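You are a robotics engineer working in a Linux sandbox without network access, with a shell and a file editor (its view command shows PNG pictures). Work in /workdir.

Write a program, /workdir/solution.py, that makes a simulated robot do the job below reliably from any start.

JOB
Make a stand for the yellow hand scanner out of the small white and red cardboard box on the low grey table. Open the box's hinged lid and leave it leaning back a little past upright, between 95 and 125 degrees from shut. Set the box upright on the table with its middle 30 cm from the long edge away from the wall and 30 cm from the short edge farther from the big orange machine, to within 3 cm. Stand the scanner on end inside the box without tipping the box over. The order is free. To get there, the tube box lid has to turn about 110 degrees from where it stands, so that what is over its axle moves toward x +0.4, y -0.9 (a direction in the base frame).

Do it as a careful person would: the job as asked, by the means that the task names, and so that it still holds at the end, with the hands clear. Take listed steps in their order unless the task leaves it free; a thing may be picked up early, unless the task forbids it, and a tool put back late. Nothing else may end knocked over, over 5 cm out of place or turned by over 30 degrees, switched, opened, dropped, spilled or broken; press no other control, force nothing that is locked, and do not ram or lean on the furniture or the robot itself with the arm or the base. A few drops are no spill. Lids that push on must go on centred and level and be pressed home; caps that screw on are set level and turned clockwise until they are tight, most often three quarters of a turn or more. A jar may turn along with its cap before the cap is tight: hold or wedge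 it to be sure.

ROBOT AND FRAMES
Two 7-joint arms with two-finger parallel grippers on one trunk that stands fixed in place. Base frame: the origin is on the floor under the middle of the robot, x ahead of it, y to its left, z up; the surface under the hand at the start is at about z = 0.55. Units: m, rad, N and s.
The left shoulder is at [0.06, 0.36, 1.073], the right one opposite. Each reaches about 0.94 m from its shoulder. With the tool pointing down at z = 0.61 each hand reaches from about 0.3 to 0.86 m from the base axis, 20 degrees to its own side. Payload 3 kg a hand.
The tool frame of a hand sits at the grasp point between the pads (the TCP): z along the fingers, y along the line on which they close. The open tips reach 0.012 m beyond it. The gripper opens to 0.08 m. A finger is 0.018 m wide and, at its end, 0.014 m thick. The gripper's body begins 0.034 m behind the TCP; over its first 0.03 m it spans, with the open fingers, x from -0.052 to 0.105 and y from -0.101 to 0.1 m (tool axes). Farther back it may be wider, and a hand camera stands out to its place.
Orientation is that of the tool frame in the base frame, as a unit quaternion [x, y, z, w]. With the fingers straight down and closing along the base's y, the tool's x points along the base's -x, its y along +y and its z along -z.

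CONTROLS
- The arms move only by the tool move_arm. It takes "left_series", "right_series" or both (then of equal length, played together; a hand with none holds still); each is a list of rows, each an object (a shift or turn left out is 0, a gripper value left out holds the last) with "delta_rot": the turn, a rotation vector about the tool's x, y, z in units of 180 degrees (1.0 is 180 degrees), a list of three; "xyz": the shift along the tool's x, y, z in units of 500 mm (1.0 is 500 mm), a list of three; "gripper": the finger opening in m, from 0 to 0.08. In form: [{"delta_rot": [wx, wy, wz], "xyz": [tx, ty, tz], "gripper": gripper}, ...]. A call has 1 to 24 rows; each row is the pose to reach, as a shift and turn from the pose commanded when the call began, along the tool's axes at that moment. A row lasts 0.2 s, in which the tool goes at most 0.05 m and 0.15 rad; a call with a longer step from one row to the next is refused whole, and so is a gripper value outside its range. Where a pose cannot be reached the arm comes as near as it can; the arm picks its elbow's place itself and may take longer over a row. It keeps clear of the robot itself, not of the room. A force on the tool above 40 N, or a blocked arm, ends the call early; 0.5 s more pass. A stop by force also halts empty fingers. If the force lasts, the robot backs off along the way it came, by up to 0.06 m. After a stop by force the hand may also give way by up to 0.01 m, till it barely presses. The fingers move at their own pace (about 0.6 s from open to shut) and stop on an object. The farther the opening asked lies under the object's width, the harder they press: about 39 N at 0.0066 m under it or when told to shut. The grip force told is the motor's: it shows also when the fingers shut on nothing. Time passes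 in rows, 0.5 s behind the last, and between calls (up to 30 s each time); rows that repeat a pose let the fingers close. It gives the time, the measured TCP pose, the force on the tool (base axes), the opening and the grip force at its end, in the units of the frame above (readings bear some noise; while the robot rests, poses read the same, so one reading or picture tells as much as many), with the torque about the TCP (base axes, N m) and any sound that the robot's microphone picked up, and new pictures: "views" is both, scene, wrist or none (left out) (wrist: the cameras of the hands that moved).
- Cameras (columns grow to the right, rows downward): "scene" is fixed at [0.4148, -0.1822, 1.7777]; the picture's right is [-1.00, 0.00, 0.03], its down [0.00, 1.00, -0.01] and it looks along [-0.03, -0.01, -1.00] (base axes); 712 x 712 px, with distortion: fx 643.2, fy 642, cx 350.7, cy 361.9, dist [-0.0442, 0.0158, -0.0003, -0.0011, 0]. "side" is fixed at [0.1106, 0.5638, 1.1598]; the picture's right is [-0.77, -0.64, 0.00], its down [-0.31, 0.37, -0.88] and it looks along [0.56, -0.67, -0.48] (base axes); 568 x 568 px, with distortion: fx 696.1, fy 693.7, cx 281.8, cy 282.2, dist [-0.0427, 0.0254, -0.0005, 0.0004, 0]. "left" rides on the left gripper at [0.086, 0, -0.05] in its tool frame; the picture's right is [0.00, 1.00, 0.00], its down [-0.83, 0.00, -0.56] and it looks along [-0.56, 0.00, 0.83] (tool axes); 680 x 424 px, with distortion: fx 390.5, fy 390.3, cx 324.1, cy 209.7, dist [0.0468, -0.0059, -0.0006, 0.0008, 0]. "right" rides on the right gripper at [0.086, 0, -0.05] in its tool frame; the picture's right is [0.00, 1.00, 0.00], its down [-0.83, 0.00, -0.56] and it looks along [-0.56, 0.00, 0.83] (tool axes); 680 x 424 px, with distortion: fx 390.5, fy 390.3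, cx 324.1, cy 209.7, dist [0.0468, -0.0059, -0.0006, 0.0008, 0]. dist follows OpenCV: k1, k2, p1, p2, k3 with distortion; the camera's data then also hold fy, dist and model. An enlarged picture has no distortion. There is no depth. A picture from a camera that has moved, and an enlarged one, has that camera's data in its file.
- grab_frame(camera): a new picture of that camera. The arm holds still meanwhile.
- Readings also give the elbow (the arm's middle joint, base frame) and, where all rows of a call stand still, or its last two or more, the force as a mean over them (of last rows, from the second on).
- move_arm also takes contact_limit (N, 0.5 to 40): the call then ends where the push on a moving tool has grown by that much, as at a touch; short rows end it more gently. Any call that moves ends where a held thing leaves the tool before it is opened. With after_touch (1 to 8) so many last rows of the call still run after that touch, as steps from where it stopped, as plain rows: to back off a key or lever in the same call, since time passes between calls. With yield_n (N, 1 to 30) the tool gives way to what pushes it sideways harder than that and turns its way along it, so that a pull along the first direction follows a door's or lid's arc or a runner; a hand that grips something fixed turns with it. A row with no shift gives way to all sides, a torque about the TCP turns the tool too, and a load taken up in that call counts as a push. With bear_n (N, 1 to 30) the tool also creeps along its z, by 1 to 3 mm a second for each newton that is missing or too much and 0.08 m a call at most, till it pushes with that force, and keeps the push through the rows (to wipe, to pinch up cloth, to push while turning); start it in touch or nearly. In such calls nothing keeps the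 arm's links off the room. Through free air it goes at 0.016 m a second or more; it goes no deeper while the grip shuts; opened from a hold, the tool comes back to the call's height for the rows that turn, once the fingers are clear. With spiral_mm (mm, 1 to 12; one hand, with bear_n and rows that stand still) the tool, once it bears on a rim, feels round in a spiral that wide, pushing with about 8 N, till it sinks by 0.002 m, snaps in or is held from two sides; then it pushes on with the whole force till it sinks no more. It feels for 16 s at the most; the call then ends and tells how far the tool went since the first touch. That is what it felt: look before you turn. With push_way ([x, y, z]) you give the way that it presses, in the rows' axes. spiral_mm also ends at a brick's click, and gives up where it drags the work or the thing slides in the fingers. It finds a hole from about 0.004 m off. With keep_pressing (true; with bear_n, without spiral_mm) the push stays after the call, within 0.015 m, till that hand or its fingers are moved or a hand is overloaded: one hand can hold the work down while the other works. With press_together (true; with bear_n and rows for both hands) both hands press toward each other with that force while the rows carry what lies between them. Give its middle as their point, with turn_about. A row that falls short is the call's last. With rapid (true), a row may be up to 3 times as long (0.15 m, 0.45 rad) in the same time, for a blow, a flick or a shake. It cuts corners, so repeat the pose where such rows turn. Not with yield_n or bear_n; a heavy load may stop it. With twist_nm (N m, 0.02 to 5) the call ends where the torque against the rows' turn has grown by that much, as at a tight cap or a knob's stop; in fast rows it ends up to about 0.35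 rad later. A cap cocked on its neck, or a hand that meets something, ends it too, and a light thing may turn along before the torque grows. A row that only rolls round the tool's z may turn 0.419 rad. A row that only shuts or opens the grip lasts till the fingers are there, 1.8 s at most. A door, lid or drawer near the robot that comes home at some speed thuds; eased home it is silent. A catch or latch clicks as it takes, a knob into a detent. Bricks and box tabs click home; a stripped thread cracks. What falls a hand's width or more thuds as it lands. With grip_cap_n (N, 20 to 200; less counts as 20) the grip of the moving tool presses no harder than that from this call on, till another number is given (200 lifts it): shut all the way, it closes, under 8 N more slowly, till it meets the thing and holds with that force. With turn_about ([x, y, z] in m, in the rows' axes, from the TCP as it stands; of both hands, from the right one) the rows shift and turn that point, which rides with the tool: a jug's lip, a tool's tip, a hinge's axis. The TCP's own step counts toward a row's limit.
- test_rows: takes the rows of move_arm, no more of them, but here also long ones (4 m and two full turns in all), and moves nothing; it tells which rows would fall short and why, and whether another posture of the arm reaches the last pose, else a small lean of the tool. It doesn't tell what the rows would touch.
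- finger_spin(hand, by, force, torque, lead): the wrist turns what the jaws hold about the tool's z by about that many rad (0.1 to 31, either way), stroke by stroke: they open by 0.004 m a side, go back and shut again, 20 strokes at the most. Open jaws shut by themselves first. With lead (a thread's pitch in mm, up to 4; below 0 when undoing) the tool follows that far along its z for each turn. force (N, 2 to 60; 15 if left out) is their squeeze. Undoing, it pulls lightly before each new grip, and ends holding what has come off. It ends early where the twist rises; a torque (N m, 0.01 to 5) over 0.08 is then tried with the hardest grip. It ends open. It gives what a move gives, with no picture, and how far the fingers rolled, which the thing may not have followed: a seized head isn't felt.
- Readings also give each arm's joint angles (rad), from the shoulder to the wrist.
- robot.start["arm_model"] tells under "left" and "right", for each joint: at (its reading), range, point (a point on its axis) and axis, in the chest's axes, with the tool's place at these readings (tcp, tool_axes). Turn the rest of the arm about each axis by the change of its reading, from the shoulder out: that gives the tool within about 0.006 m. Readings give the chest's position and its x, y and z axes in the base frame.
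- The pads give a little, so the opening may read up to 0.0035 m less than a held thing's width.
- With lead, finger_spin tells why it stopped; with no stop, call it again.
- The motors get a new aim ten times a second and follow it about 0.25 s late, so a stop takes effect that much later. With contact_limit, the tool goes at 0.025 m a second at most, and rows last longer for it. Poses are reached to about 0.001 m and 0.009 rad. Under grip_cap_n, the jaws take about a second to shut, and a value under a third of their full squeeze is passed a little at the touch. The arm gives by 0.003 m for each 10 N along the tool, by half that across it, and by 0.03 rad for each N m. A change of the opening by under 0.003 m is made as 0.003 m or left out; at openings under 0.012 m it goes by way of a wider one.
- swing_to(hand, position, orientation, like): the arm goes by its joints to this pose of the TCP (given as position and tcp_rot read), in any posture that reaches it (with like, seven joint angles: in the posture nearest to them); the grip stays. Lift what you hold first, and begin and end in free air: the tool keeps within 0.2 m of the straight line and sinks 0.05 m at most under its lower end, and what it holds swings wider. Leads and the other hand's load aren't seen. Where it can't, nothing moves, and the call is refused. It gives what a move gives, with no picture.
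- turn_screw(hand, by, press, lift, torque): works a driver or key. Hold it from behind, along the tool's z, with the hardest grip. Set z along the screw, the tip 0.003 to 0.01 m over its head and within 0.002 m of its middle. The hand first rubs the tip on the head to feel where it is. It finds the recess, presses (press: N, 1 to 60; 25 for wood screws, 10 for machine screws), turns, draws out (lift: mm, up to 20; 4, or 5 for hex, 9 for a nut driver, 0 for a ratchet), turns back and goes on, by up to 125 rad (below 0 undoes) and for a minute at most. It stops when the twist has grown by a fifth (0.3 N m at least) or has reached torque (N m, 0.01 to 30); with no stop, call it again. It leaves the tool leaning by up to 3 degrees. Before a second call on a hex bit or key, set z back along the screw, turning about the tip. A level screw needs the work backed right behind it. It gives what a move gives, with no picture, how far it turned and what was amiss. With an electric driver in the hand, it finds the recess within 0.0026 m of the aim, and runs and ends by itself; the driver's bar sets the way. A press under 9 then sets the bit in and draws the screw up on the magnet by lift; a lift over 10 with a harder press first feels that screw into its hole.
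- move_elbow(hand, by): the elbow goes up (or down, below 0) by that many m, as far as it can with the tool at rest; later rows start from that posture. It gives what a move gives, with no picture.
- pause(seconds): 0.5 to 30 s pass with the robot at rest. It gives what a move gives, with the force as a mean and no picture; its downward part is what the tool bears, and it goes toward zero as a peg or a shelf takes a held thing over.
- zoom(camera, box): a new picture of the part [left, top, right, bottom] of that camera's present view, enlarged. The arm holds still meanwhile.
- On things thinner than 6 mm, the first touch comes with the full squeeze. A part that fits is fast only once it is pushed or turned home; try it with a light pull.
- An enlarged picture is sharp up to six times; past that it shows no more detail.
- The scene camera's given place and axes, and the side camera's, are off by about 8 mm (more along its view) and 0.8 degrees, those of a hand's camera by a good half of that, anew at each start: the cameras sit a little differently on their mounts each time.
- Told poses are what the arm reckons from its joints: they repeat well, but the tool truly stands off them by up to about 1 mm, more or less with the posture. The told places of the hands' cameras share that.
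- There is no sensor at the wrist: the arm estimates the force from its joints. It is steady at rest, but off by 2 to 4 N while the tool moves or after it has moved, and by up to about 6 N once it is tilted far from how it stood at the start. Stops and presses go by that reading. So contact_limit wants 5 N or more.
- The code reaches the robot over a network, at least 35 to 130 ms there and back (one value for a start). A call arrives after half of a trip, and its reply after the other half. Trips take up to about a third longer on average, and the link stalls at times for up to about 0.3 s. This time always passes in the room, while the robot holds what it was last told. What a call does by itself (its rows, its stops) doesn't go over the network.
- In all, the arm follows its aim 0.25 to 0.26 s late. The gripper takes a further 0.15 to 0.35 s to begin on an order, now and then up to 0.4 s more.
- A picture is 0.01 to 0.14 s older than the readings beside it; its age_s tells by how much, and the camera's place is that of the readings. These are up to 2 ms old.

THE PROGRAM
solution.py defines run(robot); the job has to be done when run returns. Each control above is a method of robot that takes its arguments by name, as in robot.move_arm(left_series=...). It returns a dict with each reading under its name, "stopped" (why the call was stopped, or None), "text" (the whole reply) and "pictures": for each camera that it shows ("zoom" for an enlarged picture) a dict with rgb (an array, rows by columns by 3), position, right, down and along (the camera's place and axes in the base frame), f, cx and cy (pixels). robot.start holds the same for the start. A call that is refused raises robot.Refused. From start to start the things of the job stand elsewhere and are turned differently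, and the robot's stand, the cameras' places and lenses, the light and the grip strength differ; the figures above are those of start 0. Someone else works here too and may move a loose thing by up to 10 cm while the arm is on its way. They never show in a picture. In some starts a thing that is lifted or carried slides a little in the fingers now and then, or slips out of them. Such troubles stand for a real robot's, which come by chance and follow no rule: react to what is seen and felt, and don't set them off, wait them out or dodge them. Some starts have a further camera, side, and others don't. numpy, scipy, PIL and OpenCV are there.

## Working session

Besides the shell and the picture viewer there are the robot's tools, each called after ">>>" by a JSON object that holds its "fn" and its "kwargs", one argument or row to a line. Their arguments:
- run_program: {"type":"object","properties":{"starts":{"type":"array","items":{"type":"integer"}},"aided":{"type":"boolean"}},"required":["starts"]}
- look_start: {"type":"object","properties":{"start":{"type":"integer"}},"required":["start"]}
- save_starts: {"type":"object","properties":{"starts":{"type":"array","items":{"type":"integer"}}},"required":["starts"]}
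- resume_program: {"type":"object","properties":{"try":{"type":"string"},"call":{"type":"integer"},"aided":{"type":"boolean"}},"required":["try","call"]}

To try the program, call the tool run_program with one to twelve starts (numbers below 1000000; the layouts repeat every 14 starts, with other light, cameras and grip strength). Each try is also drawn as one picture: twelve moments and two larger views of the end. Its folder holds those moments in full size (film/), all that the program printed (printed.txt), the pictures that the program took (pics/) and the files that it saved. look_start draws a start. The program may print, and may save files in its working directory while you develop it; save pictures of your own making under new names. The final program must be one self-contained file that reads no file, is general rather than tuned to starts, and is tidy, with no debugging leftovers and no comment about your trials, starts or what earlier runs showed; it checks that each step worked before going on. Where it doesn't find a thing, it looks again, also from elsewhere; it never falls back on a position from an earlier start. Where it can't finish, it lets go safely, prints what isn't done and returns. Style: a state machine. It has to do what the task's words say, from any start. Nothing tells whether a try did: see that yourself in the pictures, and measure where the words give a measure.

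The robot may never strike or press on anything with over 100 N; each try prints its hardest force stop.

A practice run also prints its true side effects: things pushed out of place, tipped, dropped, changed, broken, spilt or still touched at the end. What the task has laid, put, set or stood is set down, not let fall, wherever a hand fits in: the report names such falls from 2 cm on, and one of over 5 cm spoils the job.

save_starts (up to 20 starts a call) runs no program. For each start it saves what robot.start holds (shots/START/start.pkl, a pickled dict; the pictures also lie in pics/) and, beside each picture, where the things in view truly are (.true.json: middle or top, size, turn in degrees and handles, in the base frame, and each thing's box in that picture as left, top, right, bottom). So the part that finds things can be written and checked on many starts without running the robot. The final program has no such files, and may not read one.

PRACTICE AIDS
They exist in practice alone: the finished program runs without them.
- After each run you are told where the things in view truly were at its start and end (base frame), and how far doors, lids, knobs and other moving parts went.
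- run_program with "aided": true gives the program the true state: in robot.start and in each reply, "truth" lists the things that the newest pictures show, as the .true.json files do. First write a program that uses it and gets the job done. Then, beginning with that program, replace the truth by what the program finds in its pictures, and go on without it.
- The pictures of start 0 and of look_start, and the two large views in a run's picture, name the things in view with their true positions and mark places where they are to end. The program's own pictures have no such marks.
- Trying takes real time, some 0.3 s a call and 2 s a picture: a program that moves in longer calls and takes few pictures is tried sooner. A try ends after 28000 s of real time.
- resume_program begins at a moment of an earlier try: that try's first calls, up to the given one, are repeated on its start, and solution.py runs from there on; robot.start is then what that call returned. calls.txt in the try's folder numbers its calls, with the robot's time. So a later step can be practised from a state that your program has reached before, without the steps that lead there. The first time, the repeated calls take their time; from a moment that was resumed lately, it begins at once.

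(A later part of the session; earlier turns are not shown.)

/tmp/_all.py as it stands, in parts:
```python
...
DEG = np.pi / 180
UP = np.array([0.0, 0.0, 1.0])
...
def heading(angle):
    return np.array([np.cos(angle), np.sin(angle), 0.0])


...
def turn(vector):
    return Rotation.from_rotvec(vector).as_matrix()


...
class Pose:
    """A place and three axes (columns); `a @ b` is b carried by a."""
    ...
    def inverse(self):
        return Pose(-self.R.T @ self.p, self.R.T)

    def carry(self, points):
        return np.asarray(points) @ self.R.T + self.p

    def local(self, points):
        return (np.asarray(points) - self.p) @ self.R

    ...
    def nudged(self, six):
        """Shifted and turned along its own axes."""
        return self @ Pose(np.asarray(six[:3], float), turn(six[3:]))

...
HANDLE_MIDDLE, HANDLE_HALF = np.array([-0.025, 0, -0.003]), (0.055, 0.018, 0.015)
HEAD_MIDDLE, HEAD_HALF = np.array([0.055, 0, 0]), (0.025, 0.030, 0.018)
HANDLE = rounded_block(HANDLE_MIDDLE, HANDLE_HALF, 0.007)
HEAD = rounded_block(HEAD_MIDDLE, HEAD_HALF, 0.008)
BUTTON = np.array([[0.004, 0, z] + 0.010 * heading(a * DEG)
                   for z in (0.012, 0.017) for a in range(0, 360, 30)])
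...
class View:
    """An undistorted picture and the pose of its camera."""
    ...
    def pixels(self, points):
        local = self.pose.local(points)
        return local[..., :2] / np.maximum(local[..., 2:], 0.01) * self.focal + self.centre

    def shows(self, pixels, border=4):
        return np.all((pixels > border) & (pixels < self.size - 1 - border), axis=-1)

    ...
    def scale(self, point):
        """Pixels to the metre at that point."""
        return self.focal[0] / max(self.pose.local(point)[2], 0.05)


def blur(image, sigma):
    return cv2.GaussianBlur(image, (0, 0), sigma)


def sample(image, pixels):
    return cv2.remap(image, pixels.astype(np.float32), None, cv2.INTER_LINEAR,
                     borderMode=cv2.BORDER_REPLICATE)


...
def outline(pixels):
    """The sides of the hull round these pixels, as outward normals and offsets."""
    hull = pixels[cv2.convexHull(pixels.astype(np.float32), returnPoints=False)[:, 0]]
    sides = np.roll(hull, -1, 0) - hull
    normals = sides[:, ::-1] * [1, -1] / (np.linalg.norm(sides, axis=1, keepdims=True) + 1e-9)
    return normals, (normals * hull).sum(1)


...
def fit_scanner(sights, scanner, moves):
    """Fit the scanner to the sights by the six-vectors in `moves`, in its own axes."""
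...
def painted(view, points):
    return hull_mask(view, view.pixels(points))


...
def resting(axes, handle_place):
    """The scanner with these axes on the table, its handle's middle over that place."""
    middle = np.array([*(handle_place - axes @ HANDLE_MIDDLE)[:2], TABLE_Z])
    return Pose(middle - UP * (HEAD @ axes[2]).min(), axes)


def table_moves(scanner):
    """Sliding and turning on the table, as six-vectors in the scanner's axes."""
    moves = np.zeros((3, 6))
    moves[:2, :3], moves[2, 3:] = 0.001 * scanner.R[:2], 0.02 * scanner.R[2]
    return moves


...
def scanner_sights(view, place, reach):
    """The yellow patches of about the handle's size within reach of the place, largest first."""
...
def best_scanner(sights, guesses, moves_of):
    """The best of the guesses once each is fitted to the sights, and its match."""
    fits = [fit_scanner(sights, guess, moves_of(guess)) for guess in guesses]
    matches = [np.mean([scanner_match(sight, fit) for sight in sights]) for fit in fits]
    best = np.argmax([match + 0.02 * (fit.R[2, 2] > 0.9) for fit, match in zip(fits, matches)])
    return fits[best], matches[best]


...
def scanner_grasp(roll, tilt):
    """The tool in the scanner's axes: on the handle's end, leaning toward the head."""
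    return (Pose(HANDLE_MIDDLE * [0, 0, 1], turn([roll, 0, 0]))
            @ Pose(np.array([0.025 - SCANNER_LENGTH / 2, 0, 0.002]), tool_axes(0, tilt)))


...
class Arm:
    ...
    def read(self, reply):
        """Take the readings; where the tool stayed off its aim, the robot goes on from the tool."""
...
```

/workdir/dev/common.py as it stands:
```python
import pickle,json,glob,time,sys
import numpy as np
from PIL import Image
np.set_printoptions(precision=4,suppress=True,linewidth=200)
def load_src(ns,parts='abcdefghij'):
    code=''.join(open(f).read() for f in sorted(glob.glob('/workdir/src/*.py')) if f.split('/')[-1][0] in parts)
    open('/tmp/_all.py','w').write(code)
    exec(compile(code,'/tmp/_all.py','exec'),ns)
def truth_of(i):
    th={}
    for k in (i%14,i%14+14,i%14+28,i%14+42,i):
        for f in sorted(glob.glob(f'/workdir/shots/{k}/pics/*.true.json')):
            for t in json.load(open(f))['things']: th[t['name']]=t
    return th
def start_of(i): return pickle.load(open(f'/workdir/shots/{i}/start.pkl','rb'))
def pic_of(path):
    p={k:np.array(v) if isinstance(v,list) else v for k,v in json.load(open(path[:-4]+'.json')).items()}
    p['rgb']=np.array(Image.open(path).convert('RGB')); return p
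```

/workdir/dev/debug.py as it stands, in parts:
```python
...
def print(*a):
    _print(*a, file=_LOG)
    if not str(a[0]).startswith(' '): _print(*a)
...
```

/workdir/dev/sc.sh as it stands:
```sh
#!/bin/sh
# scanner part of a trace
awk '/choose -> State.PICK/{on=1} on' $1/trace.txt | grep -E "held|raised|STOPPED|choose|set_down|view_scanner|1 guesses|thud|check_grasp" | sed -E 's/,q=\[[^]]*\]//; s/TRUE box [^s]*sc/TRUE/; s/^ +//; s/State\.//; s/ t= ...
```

View /workdir/view/v.png

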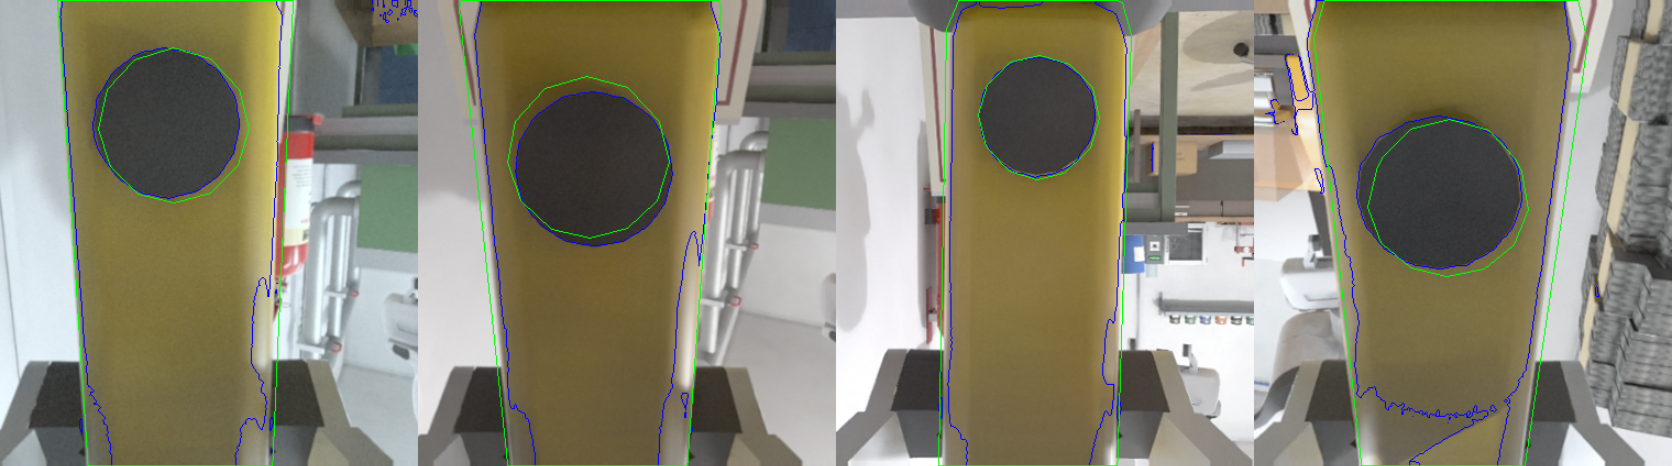

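```bash
cd /workdir && cat > dev/t_h3.py <<'EOF'
import sys, pickle, re, os, time, numpy as np, cv2
sys.path.insert(0,'dev')
from common import *
load_src(globals())
S=pickle.load(open('/tmp/held.pkl','rb'))
def yellowness(view):
    red, green, blue = np.moveaxis(blur(view.rgb, 0.7), 2, 0)
    return (green - blue) / (green + blue + 12) * (red > 0.95 * green) * (red < 1.7 * green)
def handle_shape(view, scanner):
    handle = painted(view, scanner.carry(HANDLE))
    eye = scanner.local(view.pose.p)
    if eye[2] > BUTTON[:, 2].min(): handle &= ~painted(view, scanner.carry(BUTTON))
    if eye[0] > HEAD[:, 0].min(): handle &= ~painted(view, scanner.carry(HEAD))
    return handle
def find_held(view, tool, grasp, TH, PEN, GATE, EDGE):
    yellow = yellowness(view) > TH
    hue = np.log(blur(view.rgb,1.5)[...,0]+5)-np.log(blur(view.rgb,1.5)[...,1]+5)
    own = yellow & handle_shape(view, tool @ grasp.inverse())
    votes = np.where(yellow & (hue < np.median(hue[own]) + GATE), 1, -PEN).astype(np.float32)
    log=np.log(blur(view.rgb,1.0)+12)
    step=np.tanh(np.linalg.norm(np.roll(log,2,1)-np.roll(log,-2,1),axis=2)/0.4)
    def pose(x): return tool.nudged([*x[:3], 0, x[3], 0]) @ grasp.inverse()
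    def score(x):
        sh=handle_shape(view, pose(x))
        s=votes[sh].sum()
        if EDGE: s+=EDGE*step[:,1:][sh[:,1:]!=sh[:,:-1]].sum()
        return s
    x = max((np.array([a,0,b,t]) for a,b,t in product((-0.012,0,0.012),(-0.012,0,0.012,0.024),np.arange(-60,41,10)*DEG)), key=score)
    steps=np.array([0.004,0.001,0.004,4*DEG])
    moves=np.array(list(product((0,-1,1),repeat=4)))
    for k in range(10):
        cand=x+moves*steps; cand=cand[np.abs(cand[:,1])<0.0041]
        n=max(cand,key=score)
        if np.all(n==x): steps=steps/2
        x=n
    shape=handle_shape(view,pose(x))
    return x,pose(x),(votes[shape]>0).mean(), votes
first={}
cases=[]
for name,n,tilt,(n_,cam,pic,T,arms) in S:
    hand,p,R,mount=[a for a in arms if a[0]==cam][0]
    tr=T['hand scanner']
    if name=='013_start18' and n>100: continue
    if tr['tilt']<30 or tr['tilt']>150 or name=='013_start20' and n==196: first[name]=min((32,45,22,15,8),key=lambda t:abs(t-tilt))
    tilt=first[name]
    if name=='011_start9': tilt=15
    roll=-np.pi/2 if name=='013_start20' and n>150 else 0
    true=-28 if name=='013_start20' and n in(86,89) else 0
    cases.append((name,n,View(pic,mount),Pose(p,R),scanner_grasp(roll,tilt*DEG),true,tr))
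if __name__=='__main__':
  for par in eval(sys.argv[1]):
    E=[];Z=[];M=[]
    for name,n,v,tool,g,true,tr in cases:
        x,est,m,_=find_held(v,tool,g,*par)
        E.append(x[3]/DEG-true); Z.append(1000*est.local(tr['centre'])[2]); M.append(m)
    E=np.array(E);Z=np.array(Z); w=np.argsort(-np.abs(E))[:4]
    print(par,'tilt mean %.1f sd %.1f'%(E.mean(),E.std()),'z %.1f sd %.1f'%(Z.mean(),Z.std()),'m>%.2f'%min(M),[(cases[k][0][1:3]+cases[k][0][9:],cases[k][1],round(float(E[k]),1)) for k in w],flush=True)
EOF
python3 dev/t_h3.py "[(0.21,0.3,0.12,0),(0.12,1,0.12,0),(0.12,0.3,0.12,0),(0.08,0.5,0.12,0)]" > /tmp/a.txt & python3 dev/t_h3.py "[(0.12,0.3,0.12,6),(0.12,0.3,0.12,20),(0.21,0.3,0.12,10),(0.12,0.15,0.12,3)]" > /tmp/b.txt; wait; cat /tmp/a.txt /tmp/b.txt
```

```text
(0.21, 0.3, 0.12, 0) tilt mean 1.4 sd 2.1 z 1.2 sd 2.4 m>0.87 [('1323', 104, 6.2), ('1320', 207, 5.5), ('118', 123, 5.5), ('1112', 110, 5.0)]
(0.12, 1, 0.12, 0) tilt mean 0.9 sd 1.8 z 0.5 sd 2.2 m>0.95 [('1320', 204, 6.0), ('1112', 110, 5.0), ('101', 81, 4.5), ('118', 123, 4.4)]
(0.12, 0.3, 0.12, 0) tilt mean -0.8 sd 3.1 z 0.0 sd 2.1 m>0.91 [('119', 155, -14.0), ('119', 158, -12.0), ('1111', 210, -10.8), ('1112', 110, 5.5)]
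(0.08, 0.5, 0.12, 0) tilt mean -1.0 sd 3.4 z -0.3 sd 2.1 m>0.92 [('119', 155, -15.5), ('1320', 207, 12.5), ('119', 158, -12.5), ('1111', 210, -11.0)]
(0.12, 0.3, 0.12, 6) tilt mean 0.0 sd 1.8 z 0.2 sd 2.1 m>0.95 [('119', 158, -6.5), ('1314', 104, 6.0), ('119', 155, -5.7), ('1112', 110, 5.0)]
(0.12, 0.3, 0.12, 20) tilt mean -0.3 sd 1.4 z 0.4 sd 2.1 m>0.94 [('119', 155, -6.6), ('119', 158, -6.0), ('1320', 204, 3.0), ('1324', 71, 2.8)]
(0.21, 0.3, 0.12, 10) tilt mean 0.3 sd 1.5 z 0.6 sd 2.1 m>0.85 [('119', 158, -4.2), ('100', 122, 4.2), ('1314', 104, 4.0), ('1112', 116, 3.5)]
(0.12, 0.15, 0.12, 3) tilt mean 0.1 sd 6.6 z -0.1 sd 2.3 m>0.60 [('1320', 207, 41.0), ('1320', 204, 38.0), ('1111', 210, -19.5), ('119', 155, -11.0)]
```

```bash
cd /workdir && python3 dev/t_h3.py "[(0.16,0.5,0.12,20),(0.21,0.5,0.12,25),(0.12,1,0.12,25),(0.16,1,0.12,40)]" > /tmp/a.txt & cd /workdir; python3 dev/t_h3.py "[(0.16,0.5,1,20),(0.21,0.5,1,25),(0.21,0.3,1,15),(0.16,1,1,40)]" > /tmp/b.txt; wait; cat /tmp/a.txt /tmp/b.txt; dev/sc.sh runs/011_start9 12 200
```

```text
(0.16, 0.5, 0.12, 20) tilt mean -0.1 sd 1.3 z 0.6 sd 2.1 m>0.92 [('119', 158, -6.2), ('100', 122, 3.5), ('1320', 204, 3.0), ('119', 155, -3.0)]
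(0.21, 0.5, 0.12, 25) tilt mean -0.2 sd 1.3 z 0.7 sd 2.2 m>0.85 [('119', 158, -6.3), ('1111', 213, 3.5), ('119', 155, -3.0), ('1316', 84, -2.9)]
(0.12, 1, 0.12, 25) tilt mean -0.1 sd 1.5 z 0.5 sd 2.1 m>0.94 [('119', 155, -7.0), ('119', 158, -6.3), ('1112', 110, 5.2), ('100', 122, 3.5)]
(0.16, 1, 0.12, 40) tilt mean -0.2 sd 1.3 z 0.6 sd 2.1 m>0.91 [('119', 158, -6.2), ('1112', 116, 3.5), ('119', 155, -3.0), ('1111', 213, 3.0)]
(0.16, 0.5, 1, 20) tilt mean -0.1 sd 1.3 z 0.5 sd 2.4 m>0.88 [('119', 158, -6.2), ('100', 122, 3.5), ('1320', 204, 3.0), ('119', 155, -3.0)]
(0.21, 0.5, 1, 25) tilt mean -0.2 sd 1.3 z 0.7 sd 2.1 m>0.85 [('119', 158, -6.3), ('1111', 213, 3.5), ('119', 155, -3.0), ('1315', 79, 3.0)]
(0.21, 0.3, 1, 15) tilt mean 0.0 sd 1.3 z 0.6 sd 2.1 m>0.85 [('119', 158, -6.2), ('1112', 116, 3.5), ('1111', 210, 3.2), ('1320', 204, 3.2)]
(0.16, 1, 1, 40) tilt mean -0.2 sd 1.3 z 0.6 sd 2.1 m>0.91 [('119', 158, -6.2), ('1112', 116, 3.5), ('119', 155, -3.0), ('1111', 213, 3.0)]
[139] choose -> PICK_SCANNER Plan(1.61,right,['Pose([-0.055  0.    -0.001],x=[0.966 0.    0.259])'])
best_scanner 1 views, 1 guesses: 0.976 Pose([0.359  0.0423 0.568 ],x=[0.992 0.129 0.   ])
held 0.97 dp [0.7 1.1 2. ] pitch -2.3 true dp [ 3.3 -0.9  0. ] nominal tilt 0
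[147] check_grasp TRUE [0.362, 0.042, 0.608] yaw 7.0 tilt 0
held 0.94 dp [  2.9   2.1 -10.6] pitch 6.5 true dp [  6.2   1.2 -13.5] nominal tilt 90
[155] check_grasp TRUE [0.569, -0.173, 0.741] yaw 63.0 tilt 96
held 0.94 dp [ 1.  -1.4 -0.8] pitch -3.9 true dp [ 3.6 -2.1 -1.4] nominal tilt 90
[158] check_grasp TRUE [0.591, -0.119, 0.744] yaw -106.0 tilt 89
call 161 move_arm STOPPED stopped in row 12 (right hand)
[163] set_down Pose([ 0.5925 -0.1207  0.6358],x=[ 0.     0.001 -1.   ])
[173] view_scanner Pose([ 0.5904 -0.1176  0.6337],x=[-0.018  0.018 -1.   ]) TRUE [0.591, -0.119, 0.632] yaw -110.0 tilt 90
[177] choose -> END Plan(1.61,right,['Pose([-0.055  0.    -0.001],x=[0.966 0.    0.259])'])
```

```bash
cd /workdir && cat > dev/t_head.py <<'EOF'
import sys, pickle, re, os, time, numpy as np, cv2
sys.path.insert(0,'dev')
from common import *
load_src(globals())
def old(sight, scanner):
    view,mask,_=sight
    head=painted(view, scanner.carry(HEAD))&~mask
    mirrored = painted(view, scanner.carry(HEAD - [0.16, 0, 0])) & ~mask
    if min(head.sum(), mirrored.sum()) < 30: return 0
    return np.log((np.median(view.rgb[mirrored]) + 5) / (np.median(view.rgb[head]) + 5))
def head_shows(sight, scanner, K=0.15, W=0.15):
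    view,mask,_=sight
    middle=view.pixels(scanner.carry(HEAD_MIDDLE))
    normals,offsets=outline(view.pixels(scanner.carry(HEAD))-middle)
    ways=np.array([heading(a)[:2] for a in np.arange(0,360,10)*DEG])
    rim=ways/((ways@normals.T)/offsets).max(1,keepdims=True)
    inner,outer=middle+rim*(1-K),middle+rim*(1+K)
    px=np.array([inner,outer])
    light=np.log(sample(blur(view.rgb,1.0),px).mean(2)+12)
    ok=view.shows(px).all(0)&(sample(mask.astype(np.float32),px).max(0)==0)
    return np.sum(np.tanh((light[1]-light[0])/W)*ok)/len(ways)
def cases():
  for d in sorted(glob.glob('runs/01*')):
    for n,cam,pic,T,arms in pickle.load(open(d+'/views.pkl','rb')):
        s=T.get('hand scanner')
        if not s or s['centre'][2]>0.57: continue
        mount=[a[3] for a in arms if a[0]==cam]; mount=mount[0] if mount and mount[0] is not None else np.zeros(6)
        v=View(pic,mount)
        true=Pose(np.array(s['centre']),turn(UP*s['yaw']*DEG)@turn([np.pi*(s['tilt']>150),0,0]))
        if 10<s['tilt']<170: continue
        if not v.shows(v.pixels(true.carry(HANDLE))).all(): continue
        ss=scanner_sights(v,true.carry(HANDLE_MIDDLE),0.04)
        if not ss: continue
        fit,m=best_scanner(ss[:1],[true],table_moves)
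        if m<0.82: continue
        flip=fit_scanner(ss[:1],resting(turn(UP*np.pi)@fit.R,fit.carry(HANDLE_MIDDLE)),table_moves(fit))
        yield d[5:],n,cam,ss[0],fit,flip
R=[]
for d,n,cam,s,fit,flip in cases():
    R.append((d,n,cam,bool(s.view.shows(s.view.pixels(fit.carry(HEAD))).all()),old(s,fit)-old(s,flip),*[(head_shows(s,fit,K,W),head_shows(s,flip,K,W)) for K,W in((0.15,0.15),(0.25,0.15),(0.25,0.3))]))
print(len(R))
for k in (5,6,7):
    d=np.array([r[k][0]-r[k][1] for r in R]); full=np.array([r[3] for r in R])
    print('new',k,np.percentile(d[full],[0,1,5,50]).round(2),'partial',np.percentile(d[~full],[0,5,50]).round(2), 'true',np.percentile([r[k][0] for r in R if r[3]],[0,1,5,50]).round(2),'flip',np.percentile([r[k][1] for r in R],[50,95,99,100]).round(2))
print('old',np.percentile([r[4] for r in R if r[3]],[0,1,5,50]).round(2))
for r in sorted(R,key=lambda r:r[6][0]-r[6][1])[:12]+[r for r in R if r[0]=='013_start18' and r[1]>80]: print(r[:4],np.round(r[4],2),np.round(r[5:],2).tolist())
EOF
python3 dev/t_head.py
```

```text
532
new 5 [-0.3  -0.12  0.16  0.68] partial [-0.39 -0.16  0.24] true [-0.19 -0.13  0.21  0.69] flip [0.02 0.21 0.3  0.43]
new 6 [-0.43 -0.25  0.09  0.67] partial [-0.56 -0.25  0.27] true [-0.33 -0.18  0.19  0.67] flip [0.03 0.28 0.42 0.51]
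new 7 [-0.37 -0.2   0.09  0.55] partial [-0.52 -0.19  0.25] true [-0.23 -0.17  0.17  0.57] flip [0.02 0.19 0.27 0.4 ]
old [-1.06 -0.58  0.03  0.68]
('010_start2', 9, 'right', False) 0.52 [[-0.14000000059604645, 0.23999999463558197], [-0.3100000023841858, 0.25], [-0.30000001192092896, 0.2199999988079071]]
('011_start7', 119, 'right', True) 0.64 [[-0.14000000059604645, 0.1599999964237213], [-0.18000000715255737, 0.23999999463558197], [-0.17000000178813934, 0.20000000298023224]]
('012_start7', 90, 'right', True) 0.69 [[-0.11999999731779099, 0.029999999329447746], [-0.20999999344348907, 0.17000000178813934], [-0.20000000298023224, 0.10999999940395355]]
('011_start7', 103, 'right', True) 0.68 [[-0.15000000596046448, 0.019999999552965164], [-0.18000000715255737, 0.1899999976158142], [-0.17000000178813934, 0.12999999523162842]]
('010_start1', 42, 'left', True) -1.06 [[0.25, 0.4300000071525574], [0.1599999964237213, 0.5099999904632568], [0.17000000178813934, 0.4000000059604645]]
('013_start16', 9, 'right', False) 0.65 [[0.019999999552965164, 0.23000000417232513], [-0.03999999910593033, 0.25999999046325684], [-0.019999999552965164, 0.23000000417232513]]
('010_start5', 15, 'right', True) 0.65 [[0.0, 0.20999999344348907], [-0.019999999552965164, 0.25999999046325684], [-0.10000000149011612, 0.1599999964237213]]
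('011_start9', 75, 'right', True) 0.95 [[-0.1899999976158142, -0.07000000029802322], [-0.33000001311302185, -0.07999999821186066], [-0.23000000417232513, -0.03999999910593033]]
('011_start9', 77, 'right', True) 1.01 [[-0.1899999976158142, -0.05999999865889549], [-0.3199999928474426, -0.07999999821186066], [-0.2199999988079071, -0.03999999910593033]]
('011_start9', 69, 'right', True) 0.97 [[-0.18000000715255737, -0.07000000029802322], [-0.3199999928474426, -0.09000000357627869], [-0.23000000417232513, -0.05000000074505806]]
('013_start17', 67, 'right', False) 2.27 [[0.05999999865889549, 0.15000000596046448], [0.05999999865889549, 0.23999999463558197], [0.05999999865889549, 0.1599999964237213]]
('013_start16', 69, 'right', True) -1.03 [[0.1599999964237213, 0.12999999523162842], [0.15000000596046448, 0.3199999928474426], [0.12999999523162842, 0.23999999463558197]]
('013_start18', 90, 'left', True) 0.56 [[0.7900000214576721, 0.009999999776482582], [0.800000011920929, 0.029999999329447746], [0.7400000095367432, 0.009999999776482582]]
('013_start18', 94, 'right', False) 0.7 [[0.30000001192092896, 0.07999999821186066], [0.3199999928474426, 0.05999999865889549], [0.28999999165534973, 0.03999999910593033]]
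('013_start18', 99, 'right', True) -0.14 [[0.6200000047683716, 0.10999999940395355], [0.5099999904632568, 0.17000000178813934], [0.4300000071525574, 0.10999999940395355]]
('013_start18', 103, 'left', True) 0.55 [[0.7900000214576721, 0.0], [0.800000011920929, 0.029999999329447746], [0.7400000095367432, 0.009999999776482582]]
('013_start18', 107, 'right', False) 0.66 [[0.3499999940395355, 0.05999999865889549], [0.3199999928474426, 0.019999999552965164], [0.28999999165534973, 0.009999999776482582]]
('013_start18', 112, 'right', True) -0.14 [[0.6100000143051147, 0.11999999731779099], [0.5, 0.18000000715255737], [0.41999998688697815, 0.11999999731779099]]
('013_start18', 116, 'left', True) 0.55 [[0.7900000214576721, -0.0], [0.800000011920929, 0.019999999552965164], [0.7400000095367432, 0.009999999776482582]]
('013_start18', 120, 'right', False) 0.64 [[0.28999999165534973, 0.05999999865889549], [0.3199999928474426, 0.05999999865889549], [0.28999999165534973, 0.03999999910593033]]
```

```bash
cd /workdir && cat > dev/t_head2.py <<'EOF'
exec(open('dev/t_head.py').read().split('R=[]')[0])
C=list(cases())
def crop(s,fit):
    v=s.view; c=v.pixels(fit.carry(HANDLE_MIDDLE)); r=0.13*v.scale(fit.p)
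    M=np.array([[130/r,0,130-c[0]*130/r],[0,130/r,130-c[1]*130/r]])
    return cv2.warpAffine((255*(v.rgb/255)**0.7).astype(np.uint8)[...,::-1].copy(),M,(260,260))
C=[c for c in C if c[3].view.shows(c[3].view.pixels(c[4].carry(HEAD))).all()]
m=[head_shows(s,fit)-head_shows(s,flip) for d,n,cam,s,fit,flip in C]
ims=[]
for k in np.argsort(m)[:24]:
    d,n,cam,s,fit,flip=C[k]; im=crop(s,fit); cv2.putText(im,f'{d[1:3]}.{d[9:]}:{n} {m[k]:.2f}',(2,14),0,0.5,(0,255,0),1); ims.append(im)
cv2.imwrite('view/v.png',np.vstack([np.hstack(ims[k:k+6]) for k in range(0,24,6)]))
EOF
python3 dev/t_head2.py
```

```text
(no output)
```

View /workdir/view/v.png

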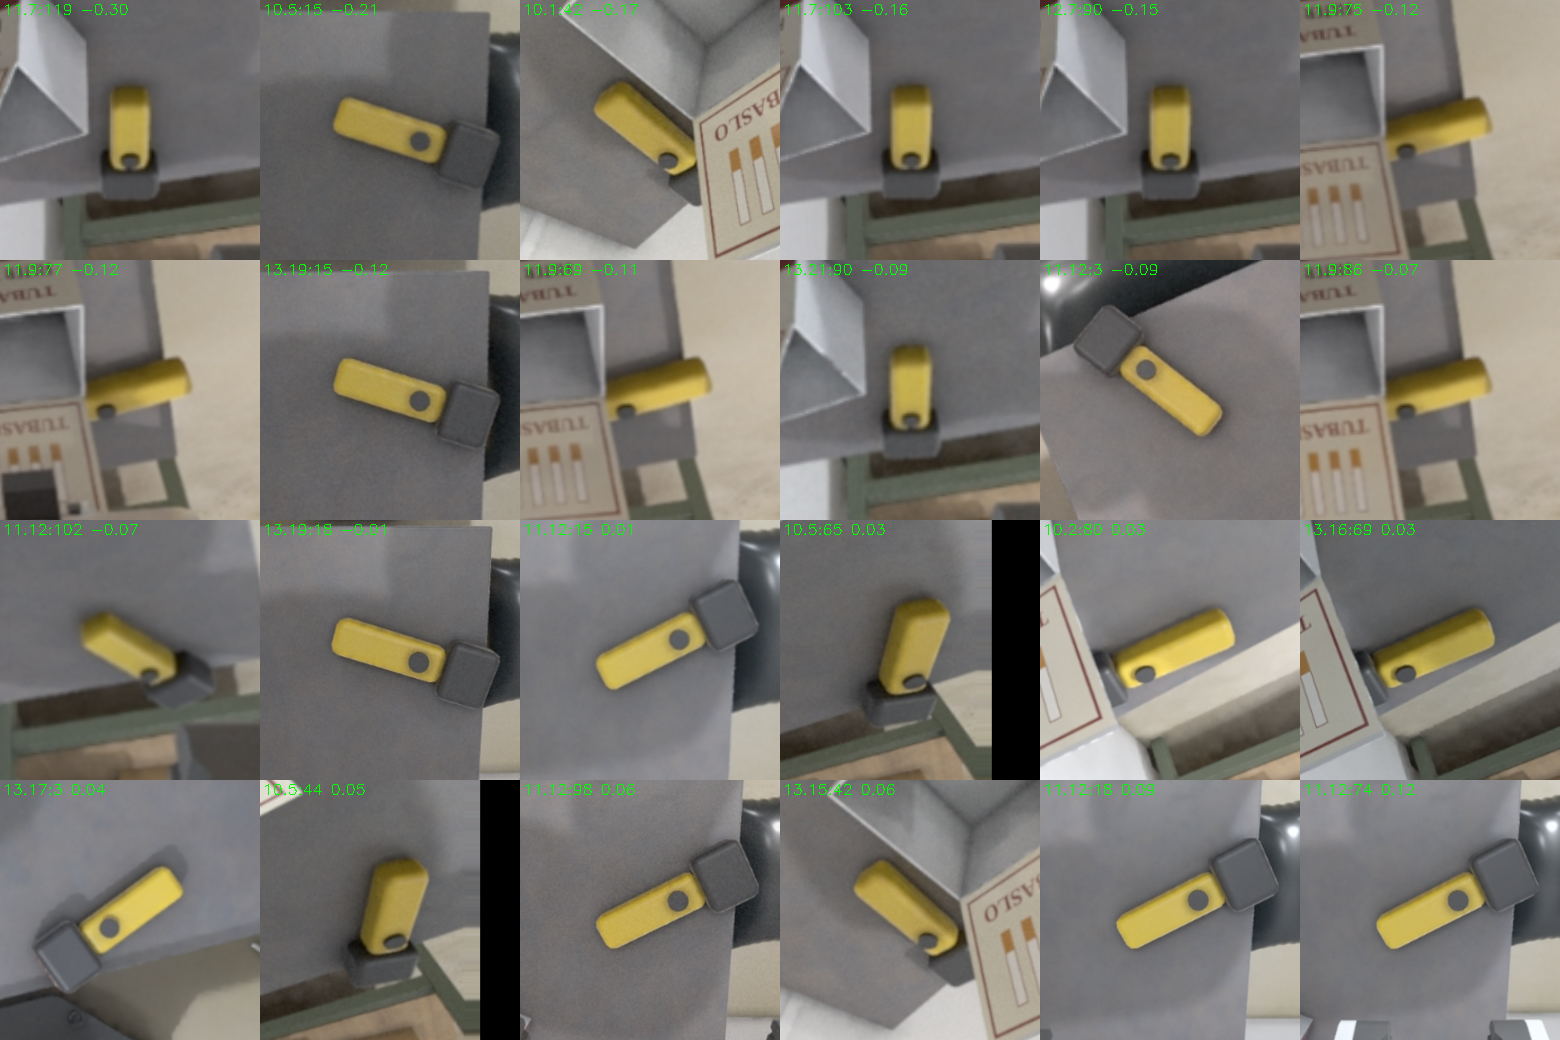

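```bash
cd /workdir && cat > dev/t_head3.py <<'EOF'
exec(open('dev/t_head.py').read().split('R=[]')[0])
C=list(cases())
def cues(sight, scanner):
    view,mask,_=sight
    middle=view.pixels(scanner.carry(HEAD_MIDDLE))
    normals,offsets=outline(view.pixels(scanner.carry(HEAD))-middle)
    ways=np.array([heading(a)[:2] for a in np.arange(0,360,10)*DEG])
    rim=ways/((ways@normals.T)/offsets).max(1,keepdims=True)
    px=middle+np.linspace(0.8,1.2,9)[:,None,None]*rim
    light=np.log(sample(blur(view.rgb,0.8),px).mean(2)+12)
    ok=view.shows(px).all(0)&(sample(mask.astype(np.float32),px).max(0)==0)
    rng=np.sum(np.tanh(np.ptp(light,axis=0)/0.3)*ok)/len(ways)
    dark=np.sum(np.tanh((light[-1]-light.min(0))/0.3)*ok)/len(ways)
    sgn=np.sum(np.tanh((light[-2]-light[1])/0.15)*ok)/len(ways)
    mx=np.sum(np.tanh(np.abs(light[2:]-light[:-2]).max(0)/0.2)*ok)/len(ways)
    return np.array([rng,dark,sgn,mx])
C=[c for c in C if c[3].view.shows(c[3].view.pixels(c[4].carry(HEAD))).all()]
D=np.array([[*(cues(s,fit)-cues(s,flip)),np.clip(old(s,fit),-.5,.5)] for d,n,cam,s,fit,flip in C])
near=np.array([c[3].view.scale(c[4].p)>900 for c in C]); print(len(C),near.sum())
for name,w in dict(rng=[1,0,0,0,0],dark=[0,1,0,0,0],sgn=[0,0,1,0,0],mx=[0,0,0,1,0],old=[0,0,0,0,1],rs=[.5,0,.5,0,0],ms=[0,0,.5,.5,0],rso=[.4,0,.4,0,.2]).items():
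    m=D@w; print(name,np.percentile(m,[0,1,3,10,50]).round(2),'near',np.percentile(m[near],[0,1,3,10,50]).round(2),[(C[k][0][1:3]+'.'+C[k][0][9:],C[k][1]) for k in np.argsort(m)[:5]])
for c,d in zip(C,D):
    if c[0]=='013_start18' and c[1] in (99,112): print(d)
EOF
python3 dev/t_head3.py
```

```text
503 174
rng [0.06 0.27 0.31 0.37 0.53] near [0.08 0.26 0.32 0.38 0.56] [('10.1', 42), ('13.16', 69), ('13.15', 42), ('10.0', 3), ('10.2', 80)]
dark [-0.06  0.1   0.2   0.37  0.58] near [0.04 0.28 0.37 0.43 0.59] [('10.1', 42), ('11.7', 119), ('13.16', 69), ('11.9', 75), ('11.9', 77)]
sgn [-0.28 -0.14  0.02  0.28  0.67] near [-0.03  0.03  0.12  0.41  0.66] [('11.7', 119), ('10.5', 15), ('12.7', 90), ('10.1', 42), ('13.21', 90)]
mx [0.05 0.26 0.31 0.37 0.52] near [0.05 0.25 0.34 0.4  0.55] [('13.16', 69), ('10.1', 42), ('13.15', 42), ('10.2', 80), ('10.0', 3)]
old [-0.5  -0.29 -0.02  0.2   0.33] near [-0.5  -0.17 -0.05  0.07  0.31] [('13.16', 69), ('10.1', 42), ('10.2', 80), ('11.9', 19), ('12.9', 15)]
rs [-0.05  0.1   0.21  0.35  0.59] near [0.05 0.21 0.33 0.42 0.6 ] [('10.1', 42), ('13.16', 69), ('11.7', 119), ('13.15', 42), ('11.9', 77)]
ms [-0.04  0.08  0.21  0.36  0.59] near [0.04 0.22 0.35 0.43 0.6 ] [('10.1', 42), ('13.16', 69), ('11.7', 119), ('11.9', 77), ('11.9', 75)]
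rso [-0.14  0.16  0.21  0.34  0.55] near [-0.06  0.19  0.31  0.38  0.54] [('10.1', 42), ('13.16', 69), ('10.2', 80), ('13.15', 42), ('11.7', 119)]
[ 0.3481  0.4324  0.5066  0.3668 -0.0687]
[ 0.3481  0.4215  0.4918  0.3663 -0.0712]
```

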